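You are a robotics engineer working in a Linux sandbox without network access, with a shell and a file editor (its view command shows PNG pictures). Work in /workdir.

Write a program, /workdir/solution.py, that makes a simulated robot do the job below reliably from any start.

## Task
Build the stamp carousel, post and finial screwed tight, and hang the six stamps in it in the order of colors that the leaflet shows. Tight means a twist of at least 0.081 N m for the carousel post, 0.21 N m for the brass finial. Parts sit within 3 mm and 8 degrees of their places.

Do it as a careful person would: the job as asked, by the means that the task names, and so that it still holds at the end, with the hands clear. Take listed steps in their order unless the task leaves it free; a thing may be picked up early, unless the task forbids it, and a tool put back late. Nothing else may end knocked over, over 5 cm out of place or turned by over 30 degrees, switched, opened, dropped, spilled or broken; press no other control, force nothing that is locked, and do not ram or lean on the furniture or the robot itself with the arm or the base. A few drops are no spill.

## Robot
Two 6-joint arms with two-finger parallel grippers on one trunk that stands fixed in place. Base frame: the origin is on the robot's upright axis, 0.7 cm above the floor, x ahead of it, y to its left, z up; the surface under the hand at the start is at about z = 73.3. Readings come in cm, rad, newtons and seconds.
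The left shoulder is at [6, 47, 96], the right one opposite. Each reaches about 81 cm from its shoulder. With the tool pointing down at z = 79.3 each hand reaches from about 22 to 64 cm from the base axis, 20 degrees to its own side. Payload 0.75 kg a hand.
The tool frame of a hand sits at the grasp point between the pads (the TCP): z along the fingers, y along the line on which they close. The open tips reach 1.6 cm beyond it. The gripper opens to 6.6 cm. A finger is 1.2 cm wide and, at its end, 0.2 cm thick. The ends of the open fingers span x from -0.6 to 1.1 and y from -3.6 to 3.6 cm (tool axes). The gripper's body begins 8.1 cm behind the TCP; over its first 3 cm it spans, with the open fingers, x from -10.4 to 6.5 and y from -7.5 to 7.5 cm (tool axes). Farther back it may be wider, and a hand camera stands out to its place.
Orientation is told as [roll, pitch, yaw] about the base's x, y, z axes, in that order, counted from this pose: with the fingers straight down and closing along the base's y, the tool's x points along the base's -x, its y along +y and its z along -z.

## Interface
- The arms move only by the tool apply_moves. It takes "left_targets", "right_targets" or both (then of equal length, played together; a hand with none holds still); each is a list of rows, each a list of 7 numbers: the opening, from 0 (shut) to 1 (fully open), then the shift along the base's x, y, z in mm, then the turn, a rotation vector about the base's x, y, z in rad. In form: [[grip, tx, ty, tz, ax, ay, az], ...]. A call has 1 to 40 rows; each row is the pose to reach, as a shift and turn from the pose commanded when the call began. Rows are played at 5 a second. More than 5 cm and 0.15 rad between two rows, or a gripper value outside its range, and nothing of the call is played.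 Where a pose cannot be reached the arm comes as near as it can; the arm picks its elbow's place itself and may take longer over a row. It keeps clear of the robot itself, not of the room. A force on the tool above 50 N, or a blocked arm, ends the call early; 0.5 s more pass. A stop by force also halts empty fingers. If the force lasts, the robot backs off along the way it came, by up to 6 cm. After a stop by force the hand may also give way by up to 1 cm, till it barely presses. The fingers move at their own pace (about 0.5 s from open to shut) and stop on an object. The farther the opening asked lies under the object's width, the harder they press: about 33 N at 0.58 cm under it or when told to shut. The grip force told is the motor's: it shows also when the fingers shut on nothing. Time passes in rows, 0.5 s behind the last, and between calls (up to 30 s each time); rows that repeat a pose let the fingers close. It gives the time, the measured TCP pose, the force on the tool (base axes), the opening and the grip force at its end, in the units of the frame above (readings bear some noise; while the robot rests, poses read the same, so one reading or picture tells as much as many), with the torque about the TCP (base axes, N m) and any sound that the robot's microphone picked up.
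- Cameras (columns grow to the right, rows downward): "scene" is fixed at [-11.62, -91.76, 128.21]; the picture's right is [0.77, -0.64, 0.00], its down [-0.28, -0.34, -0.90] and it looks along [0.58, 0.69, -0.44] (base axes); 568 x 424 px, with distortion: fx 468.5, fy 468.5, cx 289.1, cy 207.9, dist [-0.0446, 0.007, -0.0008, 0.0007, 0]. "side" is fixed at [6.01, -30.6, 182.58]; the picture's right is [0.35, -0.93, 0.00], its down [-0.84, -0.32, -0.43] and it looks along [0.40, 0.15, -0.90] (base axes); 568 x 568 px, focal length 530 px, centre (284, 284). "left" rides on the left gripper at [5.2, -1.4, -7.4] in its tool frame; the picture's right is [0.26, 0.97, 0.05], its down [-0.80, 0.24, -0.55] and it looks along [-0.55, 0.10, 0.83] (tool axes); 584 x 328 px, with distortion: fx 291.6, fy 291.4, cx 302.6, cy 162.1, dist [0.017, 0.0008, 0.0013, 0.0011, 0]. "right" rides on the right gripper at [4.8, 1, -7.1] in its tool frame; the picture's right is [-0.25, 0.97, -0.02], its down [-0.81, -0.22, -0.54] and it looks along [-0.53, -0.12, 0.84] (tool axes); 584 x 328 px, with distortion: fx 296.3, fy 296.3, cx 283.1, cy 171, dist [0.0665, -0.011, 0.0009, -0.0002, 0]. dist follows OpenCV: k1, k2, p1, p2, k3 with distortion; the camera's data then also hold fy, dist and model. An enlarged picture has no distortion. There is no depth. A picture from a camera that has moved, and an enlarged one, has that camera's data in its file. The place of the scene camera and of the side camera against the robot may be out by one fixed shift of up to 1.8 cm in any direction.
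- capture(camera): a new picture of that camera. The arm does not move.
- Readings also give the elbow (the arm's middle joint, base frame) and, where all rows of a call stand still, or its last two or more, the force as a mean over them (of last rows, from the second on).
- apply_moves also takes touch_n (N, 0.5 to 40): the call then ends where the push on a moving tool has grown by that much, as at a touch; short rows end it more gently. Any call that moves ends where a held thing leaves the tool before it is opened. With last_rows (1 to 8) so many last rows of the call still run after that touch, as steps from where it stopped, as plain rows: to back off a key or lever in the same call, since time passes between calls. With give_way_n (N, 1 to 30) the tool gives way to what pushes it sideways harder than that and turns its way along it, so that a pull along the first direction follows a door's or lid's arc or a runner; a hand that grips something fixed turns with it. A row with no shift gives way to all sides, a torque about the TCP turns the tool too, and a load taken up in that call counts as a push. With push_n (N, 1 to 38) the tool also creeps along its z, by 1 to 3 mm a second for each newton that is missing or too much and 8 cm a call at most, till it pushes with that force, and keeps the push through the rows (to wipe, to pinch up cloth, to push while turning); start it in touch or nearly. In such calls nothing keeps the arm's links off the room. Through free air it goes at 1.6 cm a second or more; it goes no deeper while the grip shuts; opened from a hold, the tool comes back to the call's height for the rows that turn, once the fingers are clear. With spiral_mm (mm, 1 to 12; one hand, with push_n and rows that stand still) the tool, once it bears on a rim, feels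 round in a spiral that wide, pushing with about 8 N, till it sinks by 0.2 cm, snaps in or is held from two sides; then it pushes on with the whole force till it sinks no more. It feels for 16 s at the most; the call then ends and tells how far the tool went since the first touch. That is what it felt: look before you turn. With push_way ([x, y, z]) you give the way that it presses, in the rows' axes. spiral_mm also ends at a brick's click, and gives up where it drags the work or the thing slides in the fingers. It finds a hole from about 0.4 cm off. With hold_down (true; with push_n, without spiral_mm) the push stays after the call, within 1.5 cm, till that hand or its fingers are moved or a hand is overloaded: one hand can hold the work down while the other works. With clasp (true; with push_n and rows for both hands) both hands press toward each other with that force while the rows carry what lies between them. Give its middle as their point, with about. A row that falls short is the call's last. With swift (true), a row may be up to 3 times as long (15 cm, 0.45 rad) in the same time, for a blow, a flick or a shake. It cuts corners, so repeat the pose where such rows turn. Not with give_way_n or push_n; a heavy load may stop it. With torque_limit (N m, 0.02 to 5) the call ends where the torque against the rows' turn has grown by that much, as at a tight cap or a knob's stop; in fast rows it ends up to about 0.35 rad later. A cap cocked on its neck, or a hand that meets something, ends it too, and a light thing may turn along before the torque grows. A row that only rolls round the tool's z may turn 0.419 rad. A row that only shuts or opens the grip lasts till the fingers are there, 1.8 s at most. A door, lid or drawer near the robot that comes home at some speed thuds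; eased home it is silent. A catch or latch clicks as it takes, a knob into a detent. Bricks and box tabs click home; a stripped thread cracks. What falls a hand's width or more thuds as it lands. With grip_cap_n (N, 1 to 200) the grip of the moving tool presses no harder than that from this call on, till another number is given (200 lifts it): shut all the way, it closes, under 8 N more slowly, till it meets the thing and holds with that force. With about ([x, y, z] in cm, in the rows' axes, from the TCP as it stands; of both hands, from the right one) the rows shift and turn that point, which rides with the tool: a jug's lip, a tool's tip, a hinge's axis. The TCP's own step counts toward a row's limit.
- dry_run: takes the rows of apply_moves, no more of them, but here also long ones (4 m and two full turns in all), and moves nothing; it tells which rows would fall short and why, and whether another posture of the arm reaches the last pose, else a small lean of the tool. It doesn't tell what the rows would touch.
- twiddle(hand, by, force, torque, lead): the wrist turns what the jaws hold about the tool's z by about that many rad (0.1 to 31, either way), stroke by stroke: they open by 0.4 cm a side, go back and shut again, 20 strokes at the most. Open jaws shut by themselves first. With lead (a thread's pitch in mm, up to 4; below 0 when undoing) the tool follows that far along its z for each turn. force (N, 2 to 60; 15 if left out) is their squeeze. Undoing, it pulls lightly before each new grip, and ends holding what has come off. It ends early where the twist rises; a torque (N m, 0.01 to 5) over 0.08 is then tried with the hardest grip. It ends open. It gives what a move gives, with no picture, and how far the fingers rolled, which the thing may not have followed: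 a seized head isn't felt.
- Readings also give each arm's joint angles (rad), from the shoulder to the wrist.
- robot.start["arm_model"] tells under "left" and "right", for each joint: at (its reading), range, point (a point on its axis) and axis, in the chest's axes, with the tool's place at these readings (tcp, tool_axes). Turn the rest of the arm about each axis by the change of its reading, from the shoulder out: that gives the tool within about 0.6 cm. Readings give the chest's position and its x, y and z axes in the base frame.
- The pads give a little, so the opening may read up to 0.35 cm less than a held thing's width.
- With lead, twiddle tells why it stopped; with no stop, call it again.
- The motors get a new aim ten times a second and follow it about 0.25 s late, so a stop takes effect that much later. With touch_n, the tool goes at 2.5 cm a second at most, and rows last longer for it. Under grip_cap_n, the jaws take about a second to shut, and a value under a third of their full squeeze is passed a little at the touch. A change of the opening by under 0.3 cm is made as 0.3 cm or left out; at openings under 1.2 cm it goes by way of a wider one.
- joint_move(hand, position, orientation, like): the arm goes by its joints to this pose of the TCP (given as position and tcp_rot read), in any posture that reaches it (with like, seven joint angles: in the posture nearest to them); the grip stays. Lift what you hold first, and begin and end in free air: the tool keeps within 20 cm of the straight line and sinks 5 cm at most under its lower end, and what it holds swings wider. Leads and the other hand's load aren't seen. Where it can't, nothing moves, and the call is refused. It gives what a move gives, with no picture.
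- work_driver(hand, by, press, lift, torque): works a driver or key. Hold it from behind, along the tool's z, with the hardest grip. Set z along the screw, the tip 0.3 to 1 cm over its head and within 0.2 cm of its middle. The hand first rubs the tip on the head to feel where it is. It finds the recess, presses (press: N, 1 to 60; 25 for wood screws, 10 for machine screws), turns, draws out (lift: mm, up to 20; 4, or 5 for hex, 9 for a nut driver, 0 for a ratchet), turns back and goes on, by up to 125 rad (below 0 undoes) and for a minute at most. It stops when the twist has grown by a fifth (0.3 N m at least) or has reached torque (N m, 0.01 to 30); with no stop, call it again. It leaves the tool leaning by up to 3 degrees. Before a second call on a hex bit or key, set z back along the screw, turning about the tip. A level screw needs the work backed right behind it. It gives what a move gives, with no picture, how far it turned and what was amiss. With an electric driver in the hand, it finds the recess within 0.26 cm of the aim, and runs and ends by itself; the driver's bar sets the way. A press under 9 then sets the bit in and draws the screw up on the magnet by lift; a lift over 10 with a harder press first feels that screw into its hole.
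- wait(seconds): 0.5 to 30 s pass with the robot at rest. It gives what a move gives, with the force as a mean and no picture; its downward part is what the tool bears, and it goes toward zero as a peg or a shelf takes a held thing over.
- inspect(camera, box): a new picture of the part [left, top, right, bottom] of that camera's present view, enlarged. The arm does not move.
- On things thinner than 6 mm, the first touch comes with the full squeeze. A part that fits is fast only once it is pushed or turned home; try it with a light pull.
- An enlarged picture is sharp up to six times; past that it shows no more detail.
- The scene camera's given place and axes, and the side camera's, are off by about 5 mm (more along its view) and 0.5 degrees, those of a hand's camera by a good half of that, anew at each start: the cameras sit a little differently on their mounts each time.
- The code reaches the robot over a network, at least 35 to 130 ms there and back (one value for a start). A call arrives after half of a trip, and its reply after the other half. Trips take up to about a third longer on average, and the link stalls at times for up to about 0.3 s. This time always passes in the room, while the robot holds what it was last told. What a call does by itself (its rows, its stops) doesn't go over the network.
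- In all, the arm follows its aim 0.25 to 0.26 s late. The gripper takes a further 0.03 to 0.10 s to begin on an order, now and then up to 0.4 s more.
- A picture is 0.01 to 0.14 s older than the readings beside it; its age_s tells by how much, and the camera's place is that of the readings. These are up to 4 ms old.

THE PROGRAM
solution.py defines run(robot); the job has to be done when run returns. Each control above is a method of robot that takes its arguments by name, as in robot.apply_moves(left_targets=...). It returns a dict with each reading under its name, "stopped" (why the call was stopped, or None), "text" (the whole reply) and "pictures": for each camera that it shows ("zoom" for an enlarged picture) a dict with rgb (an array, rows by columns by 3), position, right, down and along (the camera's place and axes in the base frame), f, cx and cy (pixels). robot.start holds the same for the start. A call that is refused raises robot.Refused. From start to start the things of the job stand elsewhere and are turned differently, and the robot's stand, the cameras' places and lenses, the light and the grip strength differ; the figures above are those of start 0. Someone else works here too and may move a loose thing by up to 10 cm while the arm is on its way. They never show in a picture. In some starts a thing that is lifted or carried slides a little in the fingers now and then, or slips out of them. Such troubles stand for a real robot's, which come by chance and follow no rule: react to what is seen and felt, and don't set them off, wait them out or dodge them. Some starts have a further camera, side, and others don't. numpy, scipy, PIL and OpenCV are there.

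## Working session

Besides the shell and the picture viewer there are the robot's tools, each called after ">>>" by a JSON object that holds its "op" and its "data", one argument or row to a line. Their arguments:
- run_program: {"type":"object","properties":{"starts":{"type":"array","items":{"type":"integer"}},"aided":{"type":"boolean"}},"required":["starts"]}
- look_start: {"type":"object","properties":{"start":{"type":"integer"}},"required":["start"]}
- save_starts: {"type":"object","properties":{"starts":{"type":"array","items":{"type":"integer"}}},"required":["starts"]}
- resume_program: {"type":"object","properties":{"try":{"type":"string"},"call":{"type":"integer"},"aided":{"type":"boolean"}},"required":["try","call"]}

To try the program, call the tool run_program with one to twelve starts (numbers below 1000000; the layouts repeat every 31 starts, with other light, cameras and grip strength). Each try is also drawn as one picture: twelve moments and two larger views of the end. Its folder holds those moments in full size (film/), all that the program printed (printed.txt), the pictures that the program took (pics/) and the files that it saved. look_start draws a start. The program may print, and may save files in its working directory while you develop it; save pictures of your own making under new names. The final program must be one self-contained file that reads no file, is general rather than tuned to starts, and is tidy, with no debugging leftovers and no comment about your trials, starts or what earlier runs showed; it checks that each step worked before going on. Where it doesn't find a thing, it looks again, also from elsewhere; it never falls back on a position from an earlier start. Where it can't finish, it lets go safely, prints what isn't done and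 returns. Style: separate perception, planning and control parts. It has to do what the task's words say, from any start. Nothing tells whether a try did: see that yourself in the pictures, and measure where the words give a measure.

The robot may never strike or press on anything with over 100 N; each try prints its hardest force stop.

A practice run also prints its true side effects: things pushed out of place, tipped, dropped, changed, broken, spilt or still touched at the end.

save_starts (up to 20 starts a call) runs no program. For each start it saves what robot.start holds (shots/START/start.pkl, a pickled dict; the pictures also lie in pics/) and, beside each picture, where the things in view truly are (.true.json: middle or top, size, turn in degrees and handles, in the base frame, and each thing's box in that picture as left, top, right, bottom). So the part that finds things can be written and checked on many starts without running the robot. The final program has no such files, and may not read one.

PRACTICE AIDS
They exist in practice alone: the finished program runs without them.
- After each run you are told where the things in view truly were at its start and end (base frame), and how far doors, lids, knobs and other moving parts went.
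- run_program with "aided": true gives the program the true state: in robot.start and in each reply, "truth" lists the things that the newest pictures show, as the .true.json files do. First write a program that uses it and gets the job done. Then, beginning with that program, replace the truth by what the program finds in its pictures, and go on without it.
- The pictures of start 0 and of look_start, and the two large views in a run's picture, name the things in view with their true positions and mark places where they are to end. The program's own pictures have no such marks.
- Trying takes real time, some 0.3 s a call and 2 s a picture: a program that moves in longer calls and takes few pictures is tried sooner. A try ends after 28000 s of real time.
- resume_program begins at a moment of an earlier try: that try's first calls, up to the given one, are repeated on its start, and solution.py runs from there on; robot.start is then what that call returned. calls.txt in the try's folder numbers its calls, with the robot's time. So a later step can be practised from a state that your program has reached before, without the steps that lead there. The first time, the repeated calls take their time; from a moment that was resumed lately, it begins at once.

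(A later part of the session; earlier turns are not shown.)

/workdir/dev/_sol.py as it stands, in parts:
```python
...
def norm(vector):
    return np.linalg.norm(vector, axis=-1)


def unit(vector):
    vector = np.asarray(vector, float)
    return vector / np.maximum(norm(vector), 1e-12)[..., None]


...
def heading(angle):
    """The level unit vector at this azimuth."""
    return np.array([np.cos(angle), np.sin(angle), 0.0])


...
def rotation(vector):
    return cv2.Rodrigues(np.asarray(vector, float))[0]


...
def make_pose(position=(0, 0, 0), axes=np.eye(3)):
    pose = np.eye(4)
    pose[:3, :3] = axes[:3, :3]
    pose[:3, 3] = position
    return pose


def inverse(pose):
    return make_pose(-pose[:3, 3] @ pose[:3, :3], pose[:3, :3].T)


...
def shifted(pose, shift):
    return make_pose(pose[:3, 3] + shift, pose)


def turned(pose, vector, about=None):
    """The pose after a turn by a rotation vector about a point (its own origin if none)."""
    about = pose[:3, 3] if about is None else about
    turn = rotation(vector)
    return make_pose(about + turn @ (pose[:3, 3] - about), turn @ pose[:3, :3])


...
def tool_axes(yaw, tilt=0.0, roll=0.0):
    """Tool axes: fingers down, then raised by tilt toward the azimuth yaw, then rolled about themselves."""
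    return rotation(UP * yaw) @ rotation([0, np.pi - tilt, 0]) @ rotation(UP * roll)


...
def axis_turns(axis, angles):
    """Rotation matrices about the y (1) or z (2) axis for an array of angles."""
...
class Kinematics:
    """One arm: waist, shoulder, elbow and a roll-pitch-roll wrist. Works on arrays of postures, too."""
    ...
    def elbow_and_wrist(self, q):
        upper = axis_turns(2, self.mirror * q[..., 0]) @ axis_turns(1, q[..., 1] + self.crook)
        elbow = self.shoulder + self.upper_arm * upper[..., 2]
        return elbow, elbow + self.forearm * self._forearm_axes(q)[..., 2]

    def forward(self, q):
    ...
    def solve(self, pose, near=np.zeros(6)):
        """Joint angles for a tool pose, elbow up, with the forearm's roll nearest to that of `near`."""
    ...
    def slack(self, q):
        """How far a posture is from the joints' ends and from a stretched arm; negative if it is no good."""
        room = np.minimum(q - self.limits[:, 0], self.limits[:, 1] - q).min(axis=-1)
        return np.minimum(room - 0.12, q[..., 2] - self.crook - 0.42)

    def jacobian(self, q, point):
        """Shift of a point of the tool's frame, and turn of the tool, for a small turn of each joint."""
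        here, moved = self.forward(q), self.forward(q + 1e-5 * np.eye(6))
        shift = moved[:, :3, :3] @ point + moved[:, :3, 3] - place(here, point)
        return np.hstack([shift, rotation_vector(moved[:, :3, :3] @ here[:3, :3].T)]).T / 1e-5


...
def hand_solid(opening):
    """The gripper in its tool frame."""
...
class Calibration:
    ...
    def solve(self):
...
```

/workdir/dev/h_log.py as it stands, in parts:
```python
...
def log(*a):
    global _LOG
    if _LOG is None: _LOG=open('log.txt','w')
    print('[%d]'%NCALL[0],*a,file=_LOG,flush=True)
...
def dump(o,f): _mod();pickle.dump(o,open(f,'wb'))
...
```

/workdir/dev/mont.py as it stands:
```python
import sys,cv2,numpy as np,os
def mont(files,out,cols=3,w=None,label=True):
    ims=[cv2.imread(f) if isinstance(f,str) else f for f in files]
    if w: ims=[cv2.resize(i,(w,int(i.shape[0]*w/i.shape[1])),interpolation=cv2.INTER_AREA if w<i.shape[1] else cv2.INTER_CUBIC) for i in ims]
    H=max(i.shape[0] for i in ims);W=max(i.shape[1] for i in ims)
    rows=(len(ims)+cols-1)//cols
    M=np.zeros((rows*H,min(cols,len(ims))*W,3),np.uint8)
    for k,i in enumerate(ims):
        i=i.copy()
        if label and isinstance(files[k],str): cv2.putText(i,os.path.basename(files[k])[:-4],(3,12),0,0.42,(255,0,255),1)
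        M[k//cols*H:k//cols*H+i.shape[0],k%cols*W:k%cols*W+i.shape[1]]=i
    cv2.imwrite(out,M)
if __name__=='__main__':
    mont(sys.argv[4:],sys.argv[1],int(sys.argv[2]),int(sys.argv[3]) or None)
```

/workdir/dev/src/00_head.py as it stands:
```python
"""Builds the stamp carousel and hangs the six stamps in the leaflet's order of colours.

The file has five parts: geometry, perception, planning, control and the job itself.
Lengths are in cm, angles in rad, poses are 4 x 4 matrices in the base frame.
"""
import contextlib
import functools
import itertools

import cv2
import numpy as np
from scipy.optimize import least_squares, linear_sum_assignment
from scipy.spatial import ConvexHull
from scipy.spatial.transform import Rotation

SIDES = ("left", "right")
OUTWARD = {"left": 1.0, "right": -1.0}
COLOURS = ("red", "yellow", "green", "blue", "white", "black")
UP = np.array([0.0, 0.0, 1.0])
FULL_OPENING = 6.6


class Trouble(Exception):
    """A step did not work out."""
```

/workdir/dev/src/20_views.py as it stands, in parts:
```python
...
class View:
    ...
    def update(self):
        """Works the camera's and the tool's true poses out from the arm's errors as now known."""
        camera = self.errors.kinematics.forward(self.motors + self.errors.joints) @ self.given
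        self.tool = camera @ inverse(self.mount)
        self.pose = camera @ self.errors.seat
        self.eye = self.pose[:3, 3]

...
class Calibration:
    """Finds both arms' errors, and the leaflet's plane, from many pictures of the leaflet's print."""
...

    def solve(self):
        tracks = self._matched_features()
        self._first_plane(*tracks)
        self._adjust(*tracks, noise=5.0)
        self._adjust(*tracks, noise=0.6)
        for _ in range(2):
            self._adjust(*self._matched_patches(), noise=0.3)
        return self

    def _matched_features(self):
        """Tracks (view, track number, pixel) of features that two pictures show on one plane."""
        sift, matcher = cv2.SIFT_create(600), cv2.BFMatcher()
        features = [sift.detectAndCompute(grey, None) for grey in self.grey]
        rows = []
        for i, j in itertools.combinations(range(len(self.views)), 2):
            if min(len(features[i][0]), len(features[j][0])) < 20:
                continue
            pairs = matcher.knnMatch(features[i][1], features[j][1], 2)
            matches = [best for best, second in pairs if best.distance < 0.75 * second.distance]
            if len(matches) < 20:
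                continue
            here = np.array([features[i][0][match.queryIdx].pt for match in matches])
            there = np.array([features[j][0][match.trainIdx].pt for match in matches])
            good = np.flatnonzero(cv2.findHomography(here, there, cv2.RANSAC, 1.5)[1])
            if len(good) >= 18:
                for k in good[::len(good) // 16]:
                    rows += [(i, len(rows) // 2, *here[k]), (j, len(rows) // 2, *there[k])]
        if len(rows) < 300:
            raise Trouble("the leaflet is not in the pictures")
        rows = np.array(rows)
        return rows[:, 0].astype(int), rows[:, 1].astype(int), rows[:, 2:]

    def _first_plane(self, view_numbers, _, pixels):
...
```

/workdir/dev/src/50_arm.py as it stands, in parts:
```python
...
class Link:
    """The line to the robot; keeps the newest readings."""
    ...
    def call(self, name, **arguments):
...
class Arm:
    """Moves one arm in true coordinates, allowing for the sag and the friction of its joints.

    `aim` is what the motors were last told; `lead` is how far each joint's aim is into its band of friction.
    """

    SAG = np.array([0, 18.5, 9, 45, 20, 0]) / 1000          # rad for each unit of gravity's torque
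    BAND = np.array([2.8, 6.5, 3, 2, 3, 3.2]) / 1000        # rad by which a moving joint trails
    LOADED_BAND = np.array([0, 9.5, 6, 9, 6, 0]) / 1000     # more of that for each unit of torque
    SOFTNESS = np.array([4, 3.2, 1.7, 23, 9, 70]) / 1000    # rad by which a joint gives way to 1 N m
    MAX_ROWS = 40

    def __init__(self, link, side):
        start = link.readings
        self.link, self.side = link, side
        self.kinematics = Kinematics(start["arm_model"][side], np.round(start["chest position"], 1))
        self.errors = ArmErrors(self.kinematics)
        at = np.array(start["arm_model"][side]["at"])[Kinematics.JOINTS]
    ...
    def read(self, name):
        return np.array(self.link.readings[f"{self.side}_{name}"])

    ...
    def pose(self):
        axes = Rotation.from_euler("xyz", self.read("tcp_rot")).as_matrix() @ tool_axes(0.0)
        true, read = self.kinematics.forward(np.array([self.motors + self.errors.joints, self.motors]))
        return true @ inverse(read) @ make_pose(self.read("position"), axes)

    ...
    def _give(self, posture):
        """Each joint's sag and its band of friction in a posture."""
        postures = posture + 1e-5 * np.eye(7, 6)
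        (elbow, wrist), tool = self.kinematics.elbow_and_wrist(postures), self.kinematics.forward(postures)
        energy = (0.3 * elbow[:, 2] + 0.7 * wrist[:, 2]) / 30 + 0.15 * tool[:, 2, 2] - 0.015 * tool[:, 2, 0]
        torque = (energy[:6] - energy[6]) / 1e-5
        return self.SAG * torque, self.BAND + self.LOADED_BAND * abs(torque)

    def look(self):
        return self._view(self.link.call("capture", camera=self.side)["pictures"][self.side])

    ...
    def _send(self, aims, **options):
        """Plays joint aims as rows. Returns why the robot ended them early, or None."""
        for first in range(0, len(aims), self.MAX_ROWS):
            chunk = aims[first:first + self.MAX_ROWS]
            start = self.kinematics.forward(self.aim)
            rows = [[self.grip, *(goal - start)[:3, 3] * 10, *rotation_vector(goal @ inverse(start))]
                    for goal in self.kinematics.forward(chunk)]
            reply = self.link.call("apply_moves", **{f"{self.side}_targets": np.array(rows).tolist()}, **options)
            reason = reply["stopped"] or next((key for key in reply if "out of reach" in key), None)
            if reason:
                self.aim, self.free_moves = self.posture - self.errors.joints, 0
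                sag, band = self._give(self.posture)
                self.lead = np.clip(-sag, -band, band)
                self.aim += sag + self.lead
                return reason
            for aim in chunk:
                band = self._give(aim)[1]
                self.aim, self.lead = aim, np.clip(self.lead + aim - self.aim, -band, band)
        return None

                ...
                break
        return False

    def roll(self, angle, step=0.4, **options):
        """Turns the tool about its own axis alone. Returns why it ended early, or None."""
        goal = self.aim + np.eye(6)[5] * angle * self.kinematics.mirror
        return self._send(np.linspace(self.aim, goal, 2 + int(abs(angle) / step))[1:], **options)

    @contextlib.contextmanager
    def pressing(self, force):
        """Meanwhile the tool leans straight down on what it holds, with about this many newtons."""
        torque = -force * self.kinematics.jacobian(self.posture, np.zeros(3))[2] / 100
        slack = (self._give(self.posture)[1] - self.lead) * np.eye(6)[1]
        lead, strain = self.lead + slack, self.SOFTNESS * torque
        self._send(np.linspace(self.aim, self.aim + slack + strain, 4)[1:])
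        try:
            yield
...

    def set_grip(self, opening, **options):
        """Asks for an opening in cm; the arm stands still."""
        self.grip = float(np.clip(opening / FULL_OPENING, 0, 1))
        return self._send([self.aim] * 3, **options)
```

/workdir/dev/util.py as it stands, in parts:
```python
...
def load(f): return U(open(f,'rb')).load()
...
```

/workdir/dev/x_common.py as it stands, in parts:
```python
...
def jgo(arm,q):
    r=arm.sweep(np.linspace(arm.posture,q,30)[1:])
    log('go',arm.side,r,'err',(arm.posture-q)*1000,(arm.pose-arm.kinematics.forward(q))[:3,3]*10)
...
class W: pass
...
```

```bash
cd /workdir/dev; sed -n '/\[254\]/,/\[262\]/p' ../runs/018_start4/log.txt | cut -c1-200; cat >> stiff2.py <<'E'
    for back in (10,15,18,21,24):
        Jw=np.array([kin.jacobian(q,-UP*back) for q in Q]);Jw[:,:3]/=100
        for nm,T in (('full',np.einsum('nij,ni->nj',Jw,W)),('F',np.einsum('nij,ni->nj',Jw[:,:3],W[:,:3]))):
            dE,dT=np.diff(E,axis=0),np.diff(T,axis=0)+1e-9*np.random.randn(len(E)-1,6)
            print(back,nm,np.array([np.corrcoef(dE[:,j],dT[:,j])[0,1] for j in range(6)]),'slope',(dE*dT).sum(0)/(dT*dT).sum(0))
    Jw=np.array([kin.jacobian(q,-UP*21) for q in Q]);Jw[:,:3]/=100;T=np.einsum('nij,ni->nj',Jw,W)
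    for i in range(40,62): print(E[i],T[i],(Q[i]-Q[i-1])*1000)
    break
E
python3 stiff2.py 2>/dev/null
```

```text
[254] fit q0.78 seen0.69 finial p[37.68 -8.92 90.71] lean[-0.04  2.82] yaw145 s1.000 d [ 0.11  0.11 -3.54] TRUE finial [37.5, -8.7, 91.8] yaw 144.0 tilt 1 z [90.7, 92.8]
[254]    in hand finial p[0.13 0.   2.12] lean[ 0.21 -2.75] yaw-137 s1.000
[256] glide None [-0.57 -1.73  0.39] right p[37.62 -8.78 92.  ] lean[-0.16 -0.25] F[ -8.2 -11.1   0.3] M[-0.17  0.23  0.02] w2.64 g33
[261] settle True 5 [ 0.64  0.15 -0.72] [-0.46  0.36  0.39]
[262] press [0.03 0.57 0.21] right p[37.55 -8.33 91.91] lean[-0.59 -0.15] F[-11.7 -14.2  -2.6] M[ 0.02 -0.11 -0.01] w2.64 g33 fo[37.5, -8.6, 76.1]/101/0 po[37.5, -8.6, 83.3]/159/0 di[37.5, -8.7, 88.2]
full [-0.12 -0.15 -0.74  0.05 -0.16 -0.58] slope [ -0.53  -1.51  -1.3    0.49  -0.28 -71.05] |T| [0.37 1.16 3.63 0.16 2.31 0.03]
F only [-0.15 -0.12 -0.73  0.18 -0.11   nan] slope [-0.64 -1.09 -1.25  1.57 -0.18   nan] |T| [0.38 1.08 3.68 0.19 2.47 0.  ]
M only [ 0.24 -0.17  0.13 -0.56 -0.47 -0.58] slope [  6.75  -9.83   3.51 -22.17  -7.42 -71.05] |T| [0.04 0.22 0.22 0.08 0.29 0.03]
10 full [-0.34 -0.85 -0.78 -0.08 -0.22 -0.58] slope [ -2.4   -9.14  -1.98  -1.36  -0.78 -71.05]
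10 F [-0.37 -0.81 -0.77  0.18 -0.11 -0.23] slope [-2.42e+00 -8.56e+00 -1.89e+00  3.15e+00 -3.61e-01 -1.50e+09]
15 full [-0.51 -0.97 -0.81 -0.28 -0.33 -0.58] slope [ -4.52  -8.34  -2.6   -8.56  -2.33 -71.05]
15 F [-0.53 -0.95 -0.79  0.18 -0.11 -0.05] slope [-4.27e+00 -8.30e+00 -2.44e+00  6.30e+00 -7.23e-01 -3.79e+08]
18 full [-0.59 -0.98 -0.82 -0.49 -0.52 -0.58] slope [ -5.59  -7.29  -3.1  -19.57  -7.3  -71.05]
18 F [-0.61 -0.97 -0.8   0.18 -0.11  0.05] slope [-5.23e+00 -7.38e+00 -2.90e+00  1.58e+01 -1.82e+00  3.46e+08]
21 full [-0.63 -0.97 -0.82 -0.56 -0.34 -0.58] slope [ -5.71  -6.31  -3.67 -20.4   -4.25 -71.05]
21 F [-0.65 -0.97 -0.8  -0.18  0.11  0.12] slope [-5.49e+00 -6.43e+00 -3.43e+00 -3.09e+01  3.54e+00  9.14e+08]
24 full [-0.61 -0.96 -0.79 -0.48 -0.11 -0.58] slope [ -4.98  -5.47  -4.15 -12.64  -0.72 -71.05]
24 F [-0.64 -0.97 -0.78 -0.18  0.11 -0.07] slope [-4.99e+00 -5.60e+00 -3.91e+00 -7.82e+00  8.97e-01 -5.54e+08]
[-4.62 -3.34 -5.14  2.21  2.03 -2.04] [ 0.02 -1.11 -1.86 -0.09  0.39  0.02] [ -5.   0.  20.   2. -15.  -7.]
[  0.3   -3.22 -16.73   1.29   3.49  -1.85] [ 0.25 -2.09  2.15 -0.12 -0.51  0.01] [-4.  1. -9.  1. 14. -1.]
[  3.3   -4.79 -11.61  -0.72  -4.11   0.54] [-0.3  -1.77  1.97  0.09  0.13 -0.01] [ 5.  2. -7. -6. -2.  5.]
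[  0.29 -34.91  -3.09   3.29   0.94  -2.97] [-0.15  3.99 -1.12 -0.09  0.49  0.02] [ 0. -5.  3.  5. -5. -5.]
[-4.17 -1.54 -4.26 -2.77  2.02  2.42] [ 0.47 -1.81 -0.51  0.08 -0.35 -0.02] [-1.  3.  4. -2.  8.  3.]
[ -0.03  -4.29 -16.73   3.25  -1.08  -4.92] [ 0.02 -0.91  2.48 -0.09  0.15  0.01] [-4.  4.  0.  2. -7. -2.]
[ -3.48 -35.93  -3.44   0.08   0.86  -2.12] [ 0.34  3.06 -1.59  0.06  0.44 -0.  ] [ -1.  -4.   2.  -5.  -8. -10.]
[ -1.64 -26.18   0.51   2.81   2.45   1.3 ] [ 0.41  1.44 -0.97 -0.12 -0.25 -0.03] [-4.  0.  0.  6.  7.  0.]
[ -2.25 -24.29   1.1   -5.2   -2.78   1.6 ] [ 0.46  1.27 -1.28  0.05  0.4   0.01] [ 0.  0.  3. -1. -6.  5.]
[ 2.5  -1.49  3.34 -1.75 -2.33 -4.54] [-0.38 -1.   -1.16 -0.06  0.21 -0.01] [ 4.  4.  0. -5. -5. -2.]
[-2.39 -3.99 -5.06  7.68  2.44  1.81] [ 0.26 -1.54 -2.13 -0.2   0.34 -0.01] [ -580.    59.   122.   970.  -141. -2775.]
[  4.24  -4.46 -13.6   -5.57   0.74   5.72] [-0.69 -2.43  1.75  0.14 -0.55 -0.02] [ 433.  182. -483. -979.  298. 2590.]
[  0.96 -42.26   4.2    4.47  -0.53  -5.57] [-0.43  3.51 -1.11  0.11  0.05  0.06] [  366.  -143.   139.    -9.    12. -3873.]
[ -2.75 -43.7    9.59   1.67  -7.72  -1.06] [ 0.51  3.92 -1.37 -0.13  0.53  0.04] [-14. -25.  44.  21. -40. -15.]
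[  1.68 -38.26   0.42   0.43  -1.83   2.74] [-0.17  3.51 -1.42 -0.11  0.52 -0.03] [  0. -14.  25.   2. -28.   5.]
[  0.62 -36.66  -3.72  -0.84  -0.52  -5.01] [-0.47  3.56 -0.71  0.06  0.48  0.03] [ 2. -2.  1. -5. -5. -2.]
[  1.57  -3.22 -14.75   6.04   6.28  -4.31] [-0.17 -2.41  0.91 -0.05 -0.27  0.03] [ 2.  4.  2.  1. -7. -2.]
[  0.09 -40.53 -15.89   2.1    7.04   1.85] [ 0.29  3.36  2.56 -0.06 -0.32 -0.02] [-4.  0. -3.  4. 14. -1.]
[  2.14 -38.39 -13.17  -4.09  -2.47   6.33] [0.01 3.54 2.27 0.08 0.27 0.03] [ 0. -4. -4. -2. -2.  0.]
[ -2.33 -34.32  -0.49  -1.17   1.74  -1.58] [ 0.15  3.52 -1.4  -0.03  0.08  0.06] [ 0. -5.  2. -3. -7.  7.]
[-0.65 -4.39 -0.22  1.15  2.8  -0.69] [ 0.08 -1.94 -0.98 -0.12 -0.36  0.02] [ -3.   9.   5.   6.   2. -13.]
[  3.22 -35.58 -18.66  -2.62   5.73   5.59] [-0.49  3.88  1.69  0.06  0.12 -0.01] [  9. -11.  -2.  -5.  14.   9.]
```

```bash
cd /workdir/dev; cat > stiff.py <<'E'
from util import *
from scipy.optimize import least_squares
def data(run,side):
    s,C=load(run+'/calls.pkl');kin=Kinematics(s['arm_model'][side],np.round(s['chest position'],1))
    q0=np.array(s[side+'_joint angles'])[Kinematics.JOINTS];P=kin.forward(q0);D=[]
    for n,name,k,r in C:
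        if r.get('stopped') or any('out of reach' in x for x in r): break
        if name=='apply_moves' and side+'_targets' in k:
            row=np.array(k[side+'_targets'][-1]);P=shifted(turned(P,row[4:]),row[1:4]/10)
            q=np.array(r[side+'_joint angles'])[Kinematics.JOINTS]
            D.append((P,q,np.r_[r[side+'_ft_force'],r[side+'_moment']]))
    return kin,D,q0
def gt(kin,q):
    Q=q+1e-5*np.eye(7,6);(e,w),t=kin.elbow_and_wrist(Q),kin.forward(Q)
    E=np.column_stack([e[:,2]/30,w[:,2]/30,t[:,2,2],t[:,2,0]]);return (E[:6]-E[6])/1e-5
for run in sorted(glob.glob('../runs/01[0-3]*')):
  for side in SIDES:
    try: kin,D,q0=data(run,side)
    except Exception as e: continue
    if len(D)<14: continue
    P,Q,W=[np.array([d[i] for d in D]) for i in range(3)];G=np.array([gt(kin,q) for q in Q])
    J=np.array([kin.jacobian(q,-UP*kin.hand) for q in Q]);J[:,:3]/=100
    TF,TM=np.einsum('nij,ni->nj',J[:,:3],W[:,:3]),np.einsum('nij,ni->nj',J[:,3:],W[:,3:])
    def res(x):
        X=P.copy();X[:,:3,3]+=x[:3];X[:,:3,:3]=X[:,:3,:3]@rotation(x[3:6]/100)
        A=np.array([kin.solve(p,q) for p,q in zip(X,Q)])
        return (A-Q)*1000-(G@x[12:16]-TF-TM)*x[6:12]
    f=least_squares(lambda x:np.r_[res(x).ravel(),x[12:16]*.05],np.r_[np.zeros(6),np.ones(6)*5,1,3,1,0],loss='soft_l1')
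    print(run[8:],side,len(D),'init',f.x[:6],'soft',f.x[6:12],'grav',f.x[12:16],'mad',1.5*np.median(abs(res(f.x)),0),'|tau|80',np.percentile(abs(TF+TM),80,axis=0))
E
python3 stiff.py
```

```text
010_start16 left 124 init [-0.04  0.05  0.74  1.56 -1.3   0.07] soft [ 5.    7.2   3.3  11.82  8.49 32.71] grav [ 0.63  1.37  0.66 -0.05] mad [2.64 2.89 3.74 4.15 2.89 6.17] |tau|80 [0.51 3.02 1.59 0.1  0.4  0.06]
010_start16 right 136 init [ 0.02  0.05  1.06 -1.94 -1.5   0.08] soft [ 6.44  7.15  4.25 19.24  7.56 15.99] grav [0.95 1.27 0.4  0.01] mad [2.35 3.22 4.77 2.87 4.17 3.81] |tau|80 [0.48 3.11 1.7  0.12 0.39 0.04]
010_start4 left 110 init [-0.04  0.07  0.79  1.52 -1.3   0.09] soft [ 5.09  7.11  3.94 15.55  8.81 43.63] grav [ 0.63  1.38  0.52 -0.04] mad [2.79 3.95 3.97 3.51 3.32 4.38] |tau|80 [0.44 2.98 1.84 0.11 0.39 0.07]
010_start4 right 126 init [ 0.   -0.    0.86 -1.66 -1.33 -0.03] soft [ 6.2   7.02  3.86 20.93  6.89 63.82] grav [ 0.01  1.54  0.31 -0.02] mad [2.26 3.22 3.43 2.67 2.94 4.45] |tau|80 [0.47 3.19 2.18 0.11 0.32 0.06]
010_start7 left 112 init [ 0.02 -0.07  0.94  1.84 -1.43  0.07] soft [ 6.1   7.22  4.29 21.98 11.4  38.7 ] grav [ 0.71  1.28  0.33 -0.03] mad [1.89 3.02 3.63 3.35 2.78 4.94] |tau|80 [0.5  3.04 1.78 0.11 0.36 0.06]
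010_start7 right 96 init [ 0.02  0.03  0.8  -1.48 -1.26  0.05] soft [ 6.08  7.13  3.65 14.11  9.27 52.08] grav [ 0.52  1.39  0.46 -0.05] mad [2.26 2.99 3.52 2.29 3.74 3.96] |tau|80 [0.45 3.29 1.88 0.12 0.43 0.05]
012_start16 left 112 init [-0.07  0.06  0.78  1.57 -1.69  0.04] soft [ 3.4   7.37  2.54 10.36  8.42 55.01] grav [ 0.94  1.4   0.63 -0.29] mad [2.55 4.13 5.35 2.29 5.77 4.27] |tau|80 [0.43 2.49 1.56 0.09 0.4  0.05]
012_start16 right 107 init [ 0.06  0.1   1.02 -2.03 -1.56  0.01] soft [ 3.29  5.64  4.14 11.28 10.72 26.25] grav [ 1.57  1.19  2.34 -0.06] mad [2.17 3.24 4.66 3.23 4.95 4.26] |tau|80 [0.41 1.97 1.63 0.1  0.39 0.04]
013_start4 left 14 init [-0.03  0.06  0.68  1.56 -0.98 -0.21] soft [ 7.63  7.22  2.81  9.1  13.81 40.7 ] grav [ 1.4   0.86  0.94 -0.01] mad [4.21 2.26 6.8  2.35 3.53 7.03] |tau|80 [0.45 2.19 1.97 0.13 0.39 0.09]
013_start4 right 28 init [ 0.04 -0.01  0.87 -1.62 -1.41  0.12] soft [ 3.62  6.47  4.84 16.36 11.84 10.85] grav [ 1.54  1.14  0.78 -0.04] mad [1.89 4.   5.11 2.97 6.34 4.41] |tau|80 [0.43 2.41 2.21 0.12 0.32 0.07]
```

```bash
cd /workdir/dev; python3 - <<'E'
import re
s=open('src/50_arm.py').read()
a=s.index('    @contextlib.contextmanager');b=s.index('    def set_grip(self')
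s=s[:a]+'''    def bear(self, force):
        """Leans straight down on what the tool touches, with about this many newtons; 0 eases off."""
        band = self._give(self.posture)[1]
        wanted = -force * self.SOFTNESS * self.kinematics.jacobian(self.posture, np.zeros(3))[2] / 100
        wanted[1] += np.sign(force) * band[1]
        self.lead[1:3] = np.clip(self._strain(), -band, band)[1:3]
        return self._send(np.linspace(self.aim, self.aim + (wanted - self._strain()) * [0, 1, 1, 0, 0, 0], 5)[1:])

    def twist(self, count=1):
        """The mean of some readings of the torque against a clockwise roll."""
        moments = [self.read("moment")]
        for _ in range(count - 1):
            self.link.call("wait", seconds=0.5)
            moments.append(self.read("moment"))
        return -np.mean(moments, axis=0) @ self.pose[:3, 2]

'''+s[b:]
s=s.replace("np.array([4, 3.2, 1.7, 23, 9, 70]) / 1000    #","np.array([6, 7.1, 4, 18, 9, 50]) / 1000      #")
s=s.replace('''    def look(self):''','''    def _strain(self):
        """How far each joint's aim is ahead of the middle of its band, going by the motors' torques."""
        jacobian = self.kinematics.jacobian(self.posture, -UP * self.kinematics.hand)
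        torques = np.r_[self.read("ft_force") / 100, self.read("moment")] @ jacobian
        return 0.3 * self._give(self.posture)[1] * np.eye(6)[1] - self.SOFTNESS * torques

    def look(self):''')
s=s.replace('''                self.aim, self.free_moves = self.posture - self.errors.joints, 0
                sag, band = self._give(self.posture)
                self.lead = np.clip(-sag, -band, band)
                self.aim += sag + self.lead
''','''                sag, band = self._give(self.posture)
                self.aim = self.posture - self.errors.joints + sag + self._strain()
                self.lead, self.free_moves = np.clip(self._strain(), -band, band), 0
''')
open('src/50_arm.py','w').write(s)
s=open('src/00_head.py').read()
open('src/00_head.py','w').write(s.replace('import contextlib\n',''))
s=open('src/20_views.py').read()
s=s.replace('''    def solve(self):
        tracks''','''    def locate(self):
        """Roughly where the print is; a few pictures do for this."""
        self._first_plane(*self._matched_features())
        return self.point

    def solve(self):
        tracks''')
s=s.replace('''        if len(rows) < 300:
            raise Trouble("the leaflet is not''','''        if len(rows) < 15 * len(self.views):
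            raise Trouble("the leaflet is not''')
open('src/20_views.py','w').write(s)
E
cat > src/42_viewpoints.py <<'E'
# ======================================================================================
# Planning: where to look from
# ======================================================================================

def polar_posture(arm, inward, radius, tilt):
    """A posture high over the table, swung `inward` degrees toward the other arm."""
    yaw = -OUTWARD[arm.side] * np.radians(inward)
    return arm.kinematics.solve(make_pose(arm.kinematics.shoulder + radius * heading(yaw) + 8 * UP,
                                          tool_axes(yaw, tilt)))


def rest_posture(arm):
    return polar_posture(arm, -5, 26, 0.1)


def survey_postures(arm, attempt):
    """Postures from which the camera sees the arm's side of the table; other ones for each attempt."""
    swing, pull = ((0, 0), (11, -4), (-9, -7))[attempt % 3]
    return ([polar_posture(arm, inward + swing, 30 - pull, -0.2) for inward in (-10, 20, 50)]
            + [polar_posture(arm, inward + swing, 46 + pull, -0.25) for inward in (62, 40, 15, -10)])


def leaflet_postures(arm, spot, count, attempt=0):
    """Postures, as unlike each other as can be, from which the camera looks at a spot; in a short order."""
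    dice = np.random.default_rng(attempt)
    eyes = dice.uniform([22, -8, 100], [44, 35, 120], (2000, 3)) * [1, OUTWARD[arm.side], 1]
    along = unit(spot + dice.uniform(-4, 4, eyes.shape) - eyes)
    right = unit(np.cross(UP, along))
    cameras = np.tile(np.eye(4), (len(eyes), 1, 1))
    cameras[:, :3, 3] = eyes
    cameras[:, :3, :3] = (np.dstack([right, np.cross(along, right), along])
                          @ axis_turns(2, dice.uniform(-1.6, 1.6, len(eyes))) @ rotation([-0.12, 0, 0]))
    tools = cameras @ inverse(arm.mount)
    postures = arm.kinematics.solve(tools)
    lowest = (tools[:, 2, :3] @ hand_solid(FULL_OPENING).corners.T).min(axis=1) + tools[:, 2, 3]
    postures = postures[(arm.kinematics.slack(postures) > 0.05) & (postures[:, 4] > 0.3)
                        & (lowest > arm.kinematics.shoulder[2]) & (tools[:, 0, 3] < min(spot[0] - 14, 50))]
    chosen = [rest_posture(arm)]
    for _ in range(count):
        gaps = norm((postures[:, None] - np.array(chosen)) * [2, 1, 1, 1, 1, 1]).min(axis=1)
        chosen.append(postures[gaps.argmax()])
    for k in range(1, count):
        chosen[k:] = sorted(chosen[k:], key=lambda posture, last=chosen[k - 1]: norm(posture - last))
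    return chosen[1:]


E
cat > x7.py <<'E'
def main(robot):
    link=Link(robot);arms=[Arm(link,s) for s in SIDES];TRUTH.update({t['name']:t for t in robot.start['truth']})
    for a in arms:
        jgo(a,a.kinematics.solve(shifted(a.pose,UP*(106-a.pose[2,3]))));jgo(a,rest_posture(a))
    def tour(a,Q):
        V=[]
        for q in Q: jgo(a,q);V.append(a.look())
        return V
    V=tour(arms[0],leaflet_postures(arms[0],np.array([68,0,86.]),4,7))
    spot=Calibration(V,[]).locate();log('spot',spot)
    V+=tour(arms[0],leaflet_postures(arms[0],spot,8));S=tour(arms[0],survey_postures(arms[0],0));jgo(arms[0],rest_posture(arms[0]))
    V+=tour(arms[1],leaflet_postures(arms[1],spot,11));S+=tour(arms[1],survey_postures(arms[1],0))
    t=time.process_time();c=Calibration(V,[a.errors for a in arms]).solve()
    log('cal',c.misfit,c.point,np.degrees(np.arccos(c.normal[2])),time.process_time()-t,TRUTH['carousel leaflet']['centre'])
    for v in S: v.update()
    c.grey=None;dump((c,S,TRUTH,arms),'data.pkl');VIEWS.clear()
E
./build.sh h_log.py x_common.py x1.py x7.py; cd ..; python3 - <<'E'
import pickle,numpy as np
P=np.array([[*s['left_position'],*s['right_position'],s['left_gripper_width']] for s in (pickle.load(open(f'shots/{n}/start.pkl','rb')) for n in range(34))])
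print(P.min(0),P.max(0))
E
df -h /workdir | tail -1; du -sh runs
```

```text
1158 /workdir/solution.py
[ 26.44   5.28  96.12  26.26 -28.94  94.64   6.59] [ 44.48  72.82 108.28  45.07  -2.28 107.79   6.61]
/dev/vda        252G  2.7G   79G   4% /
1.1G	runs
```

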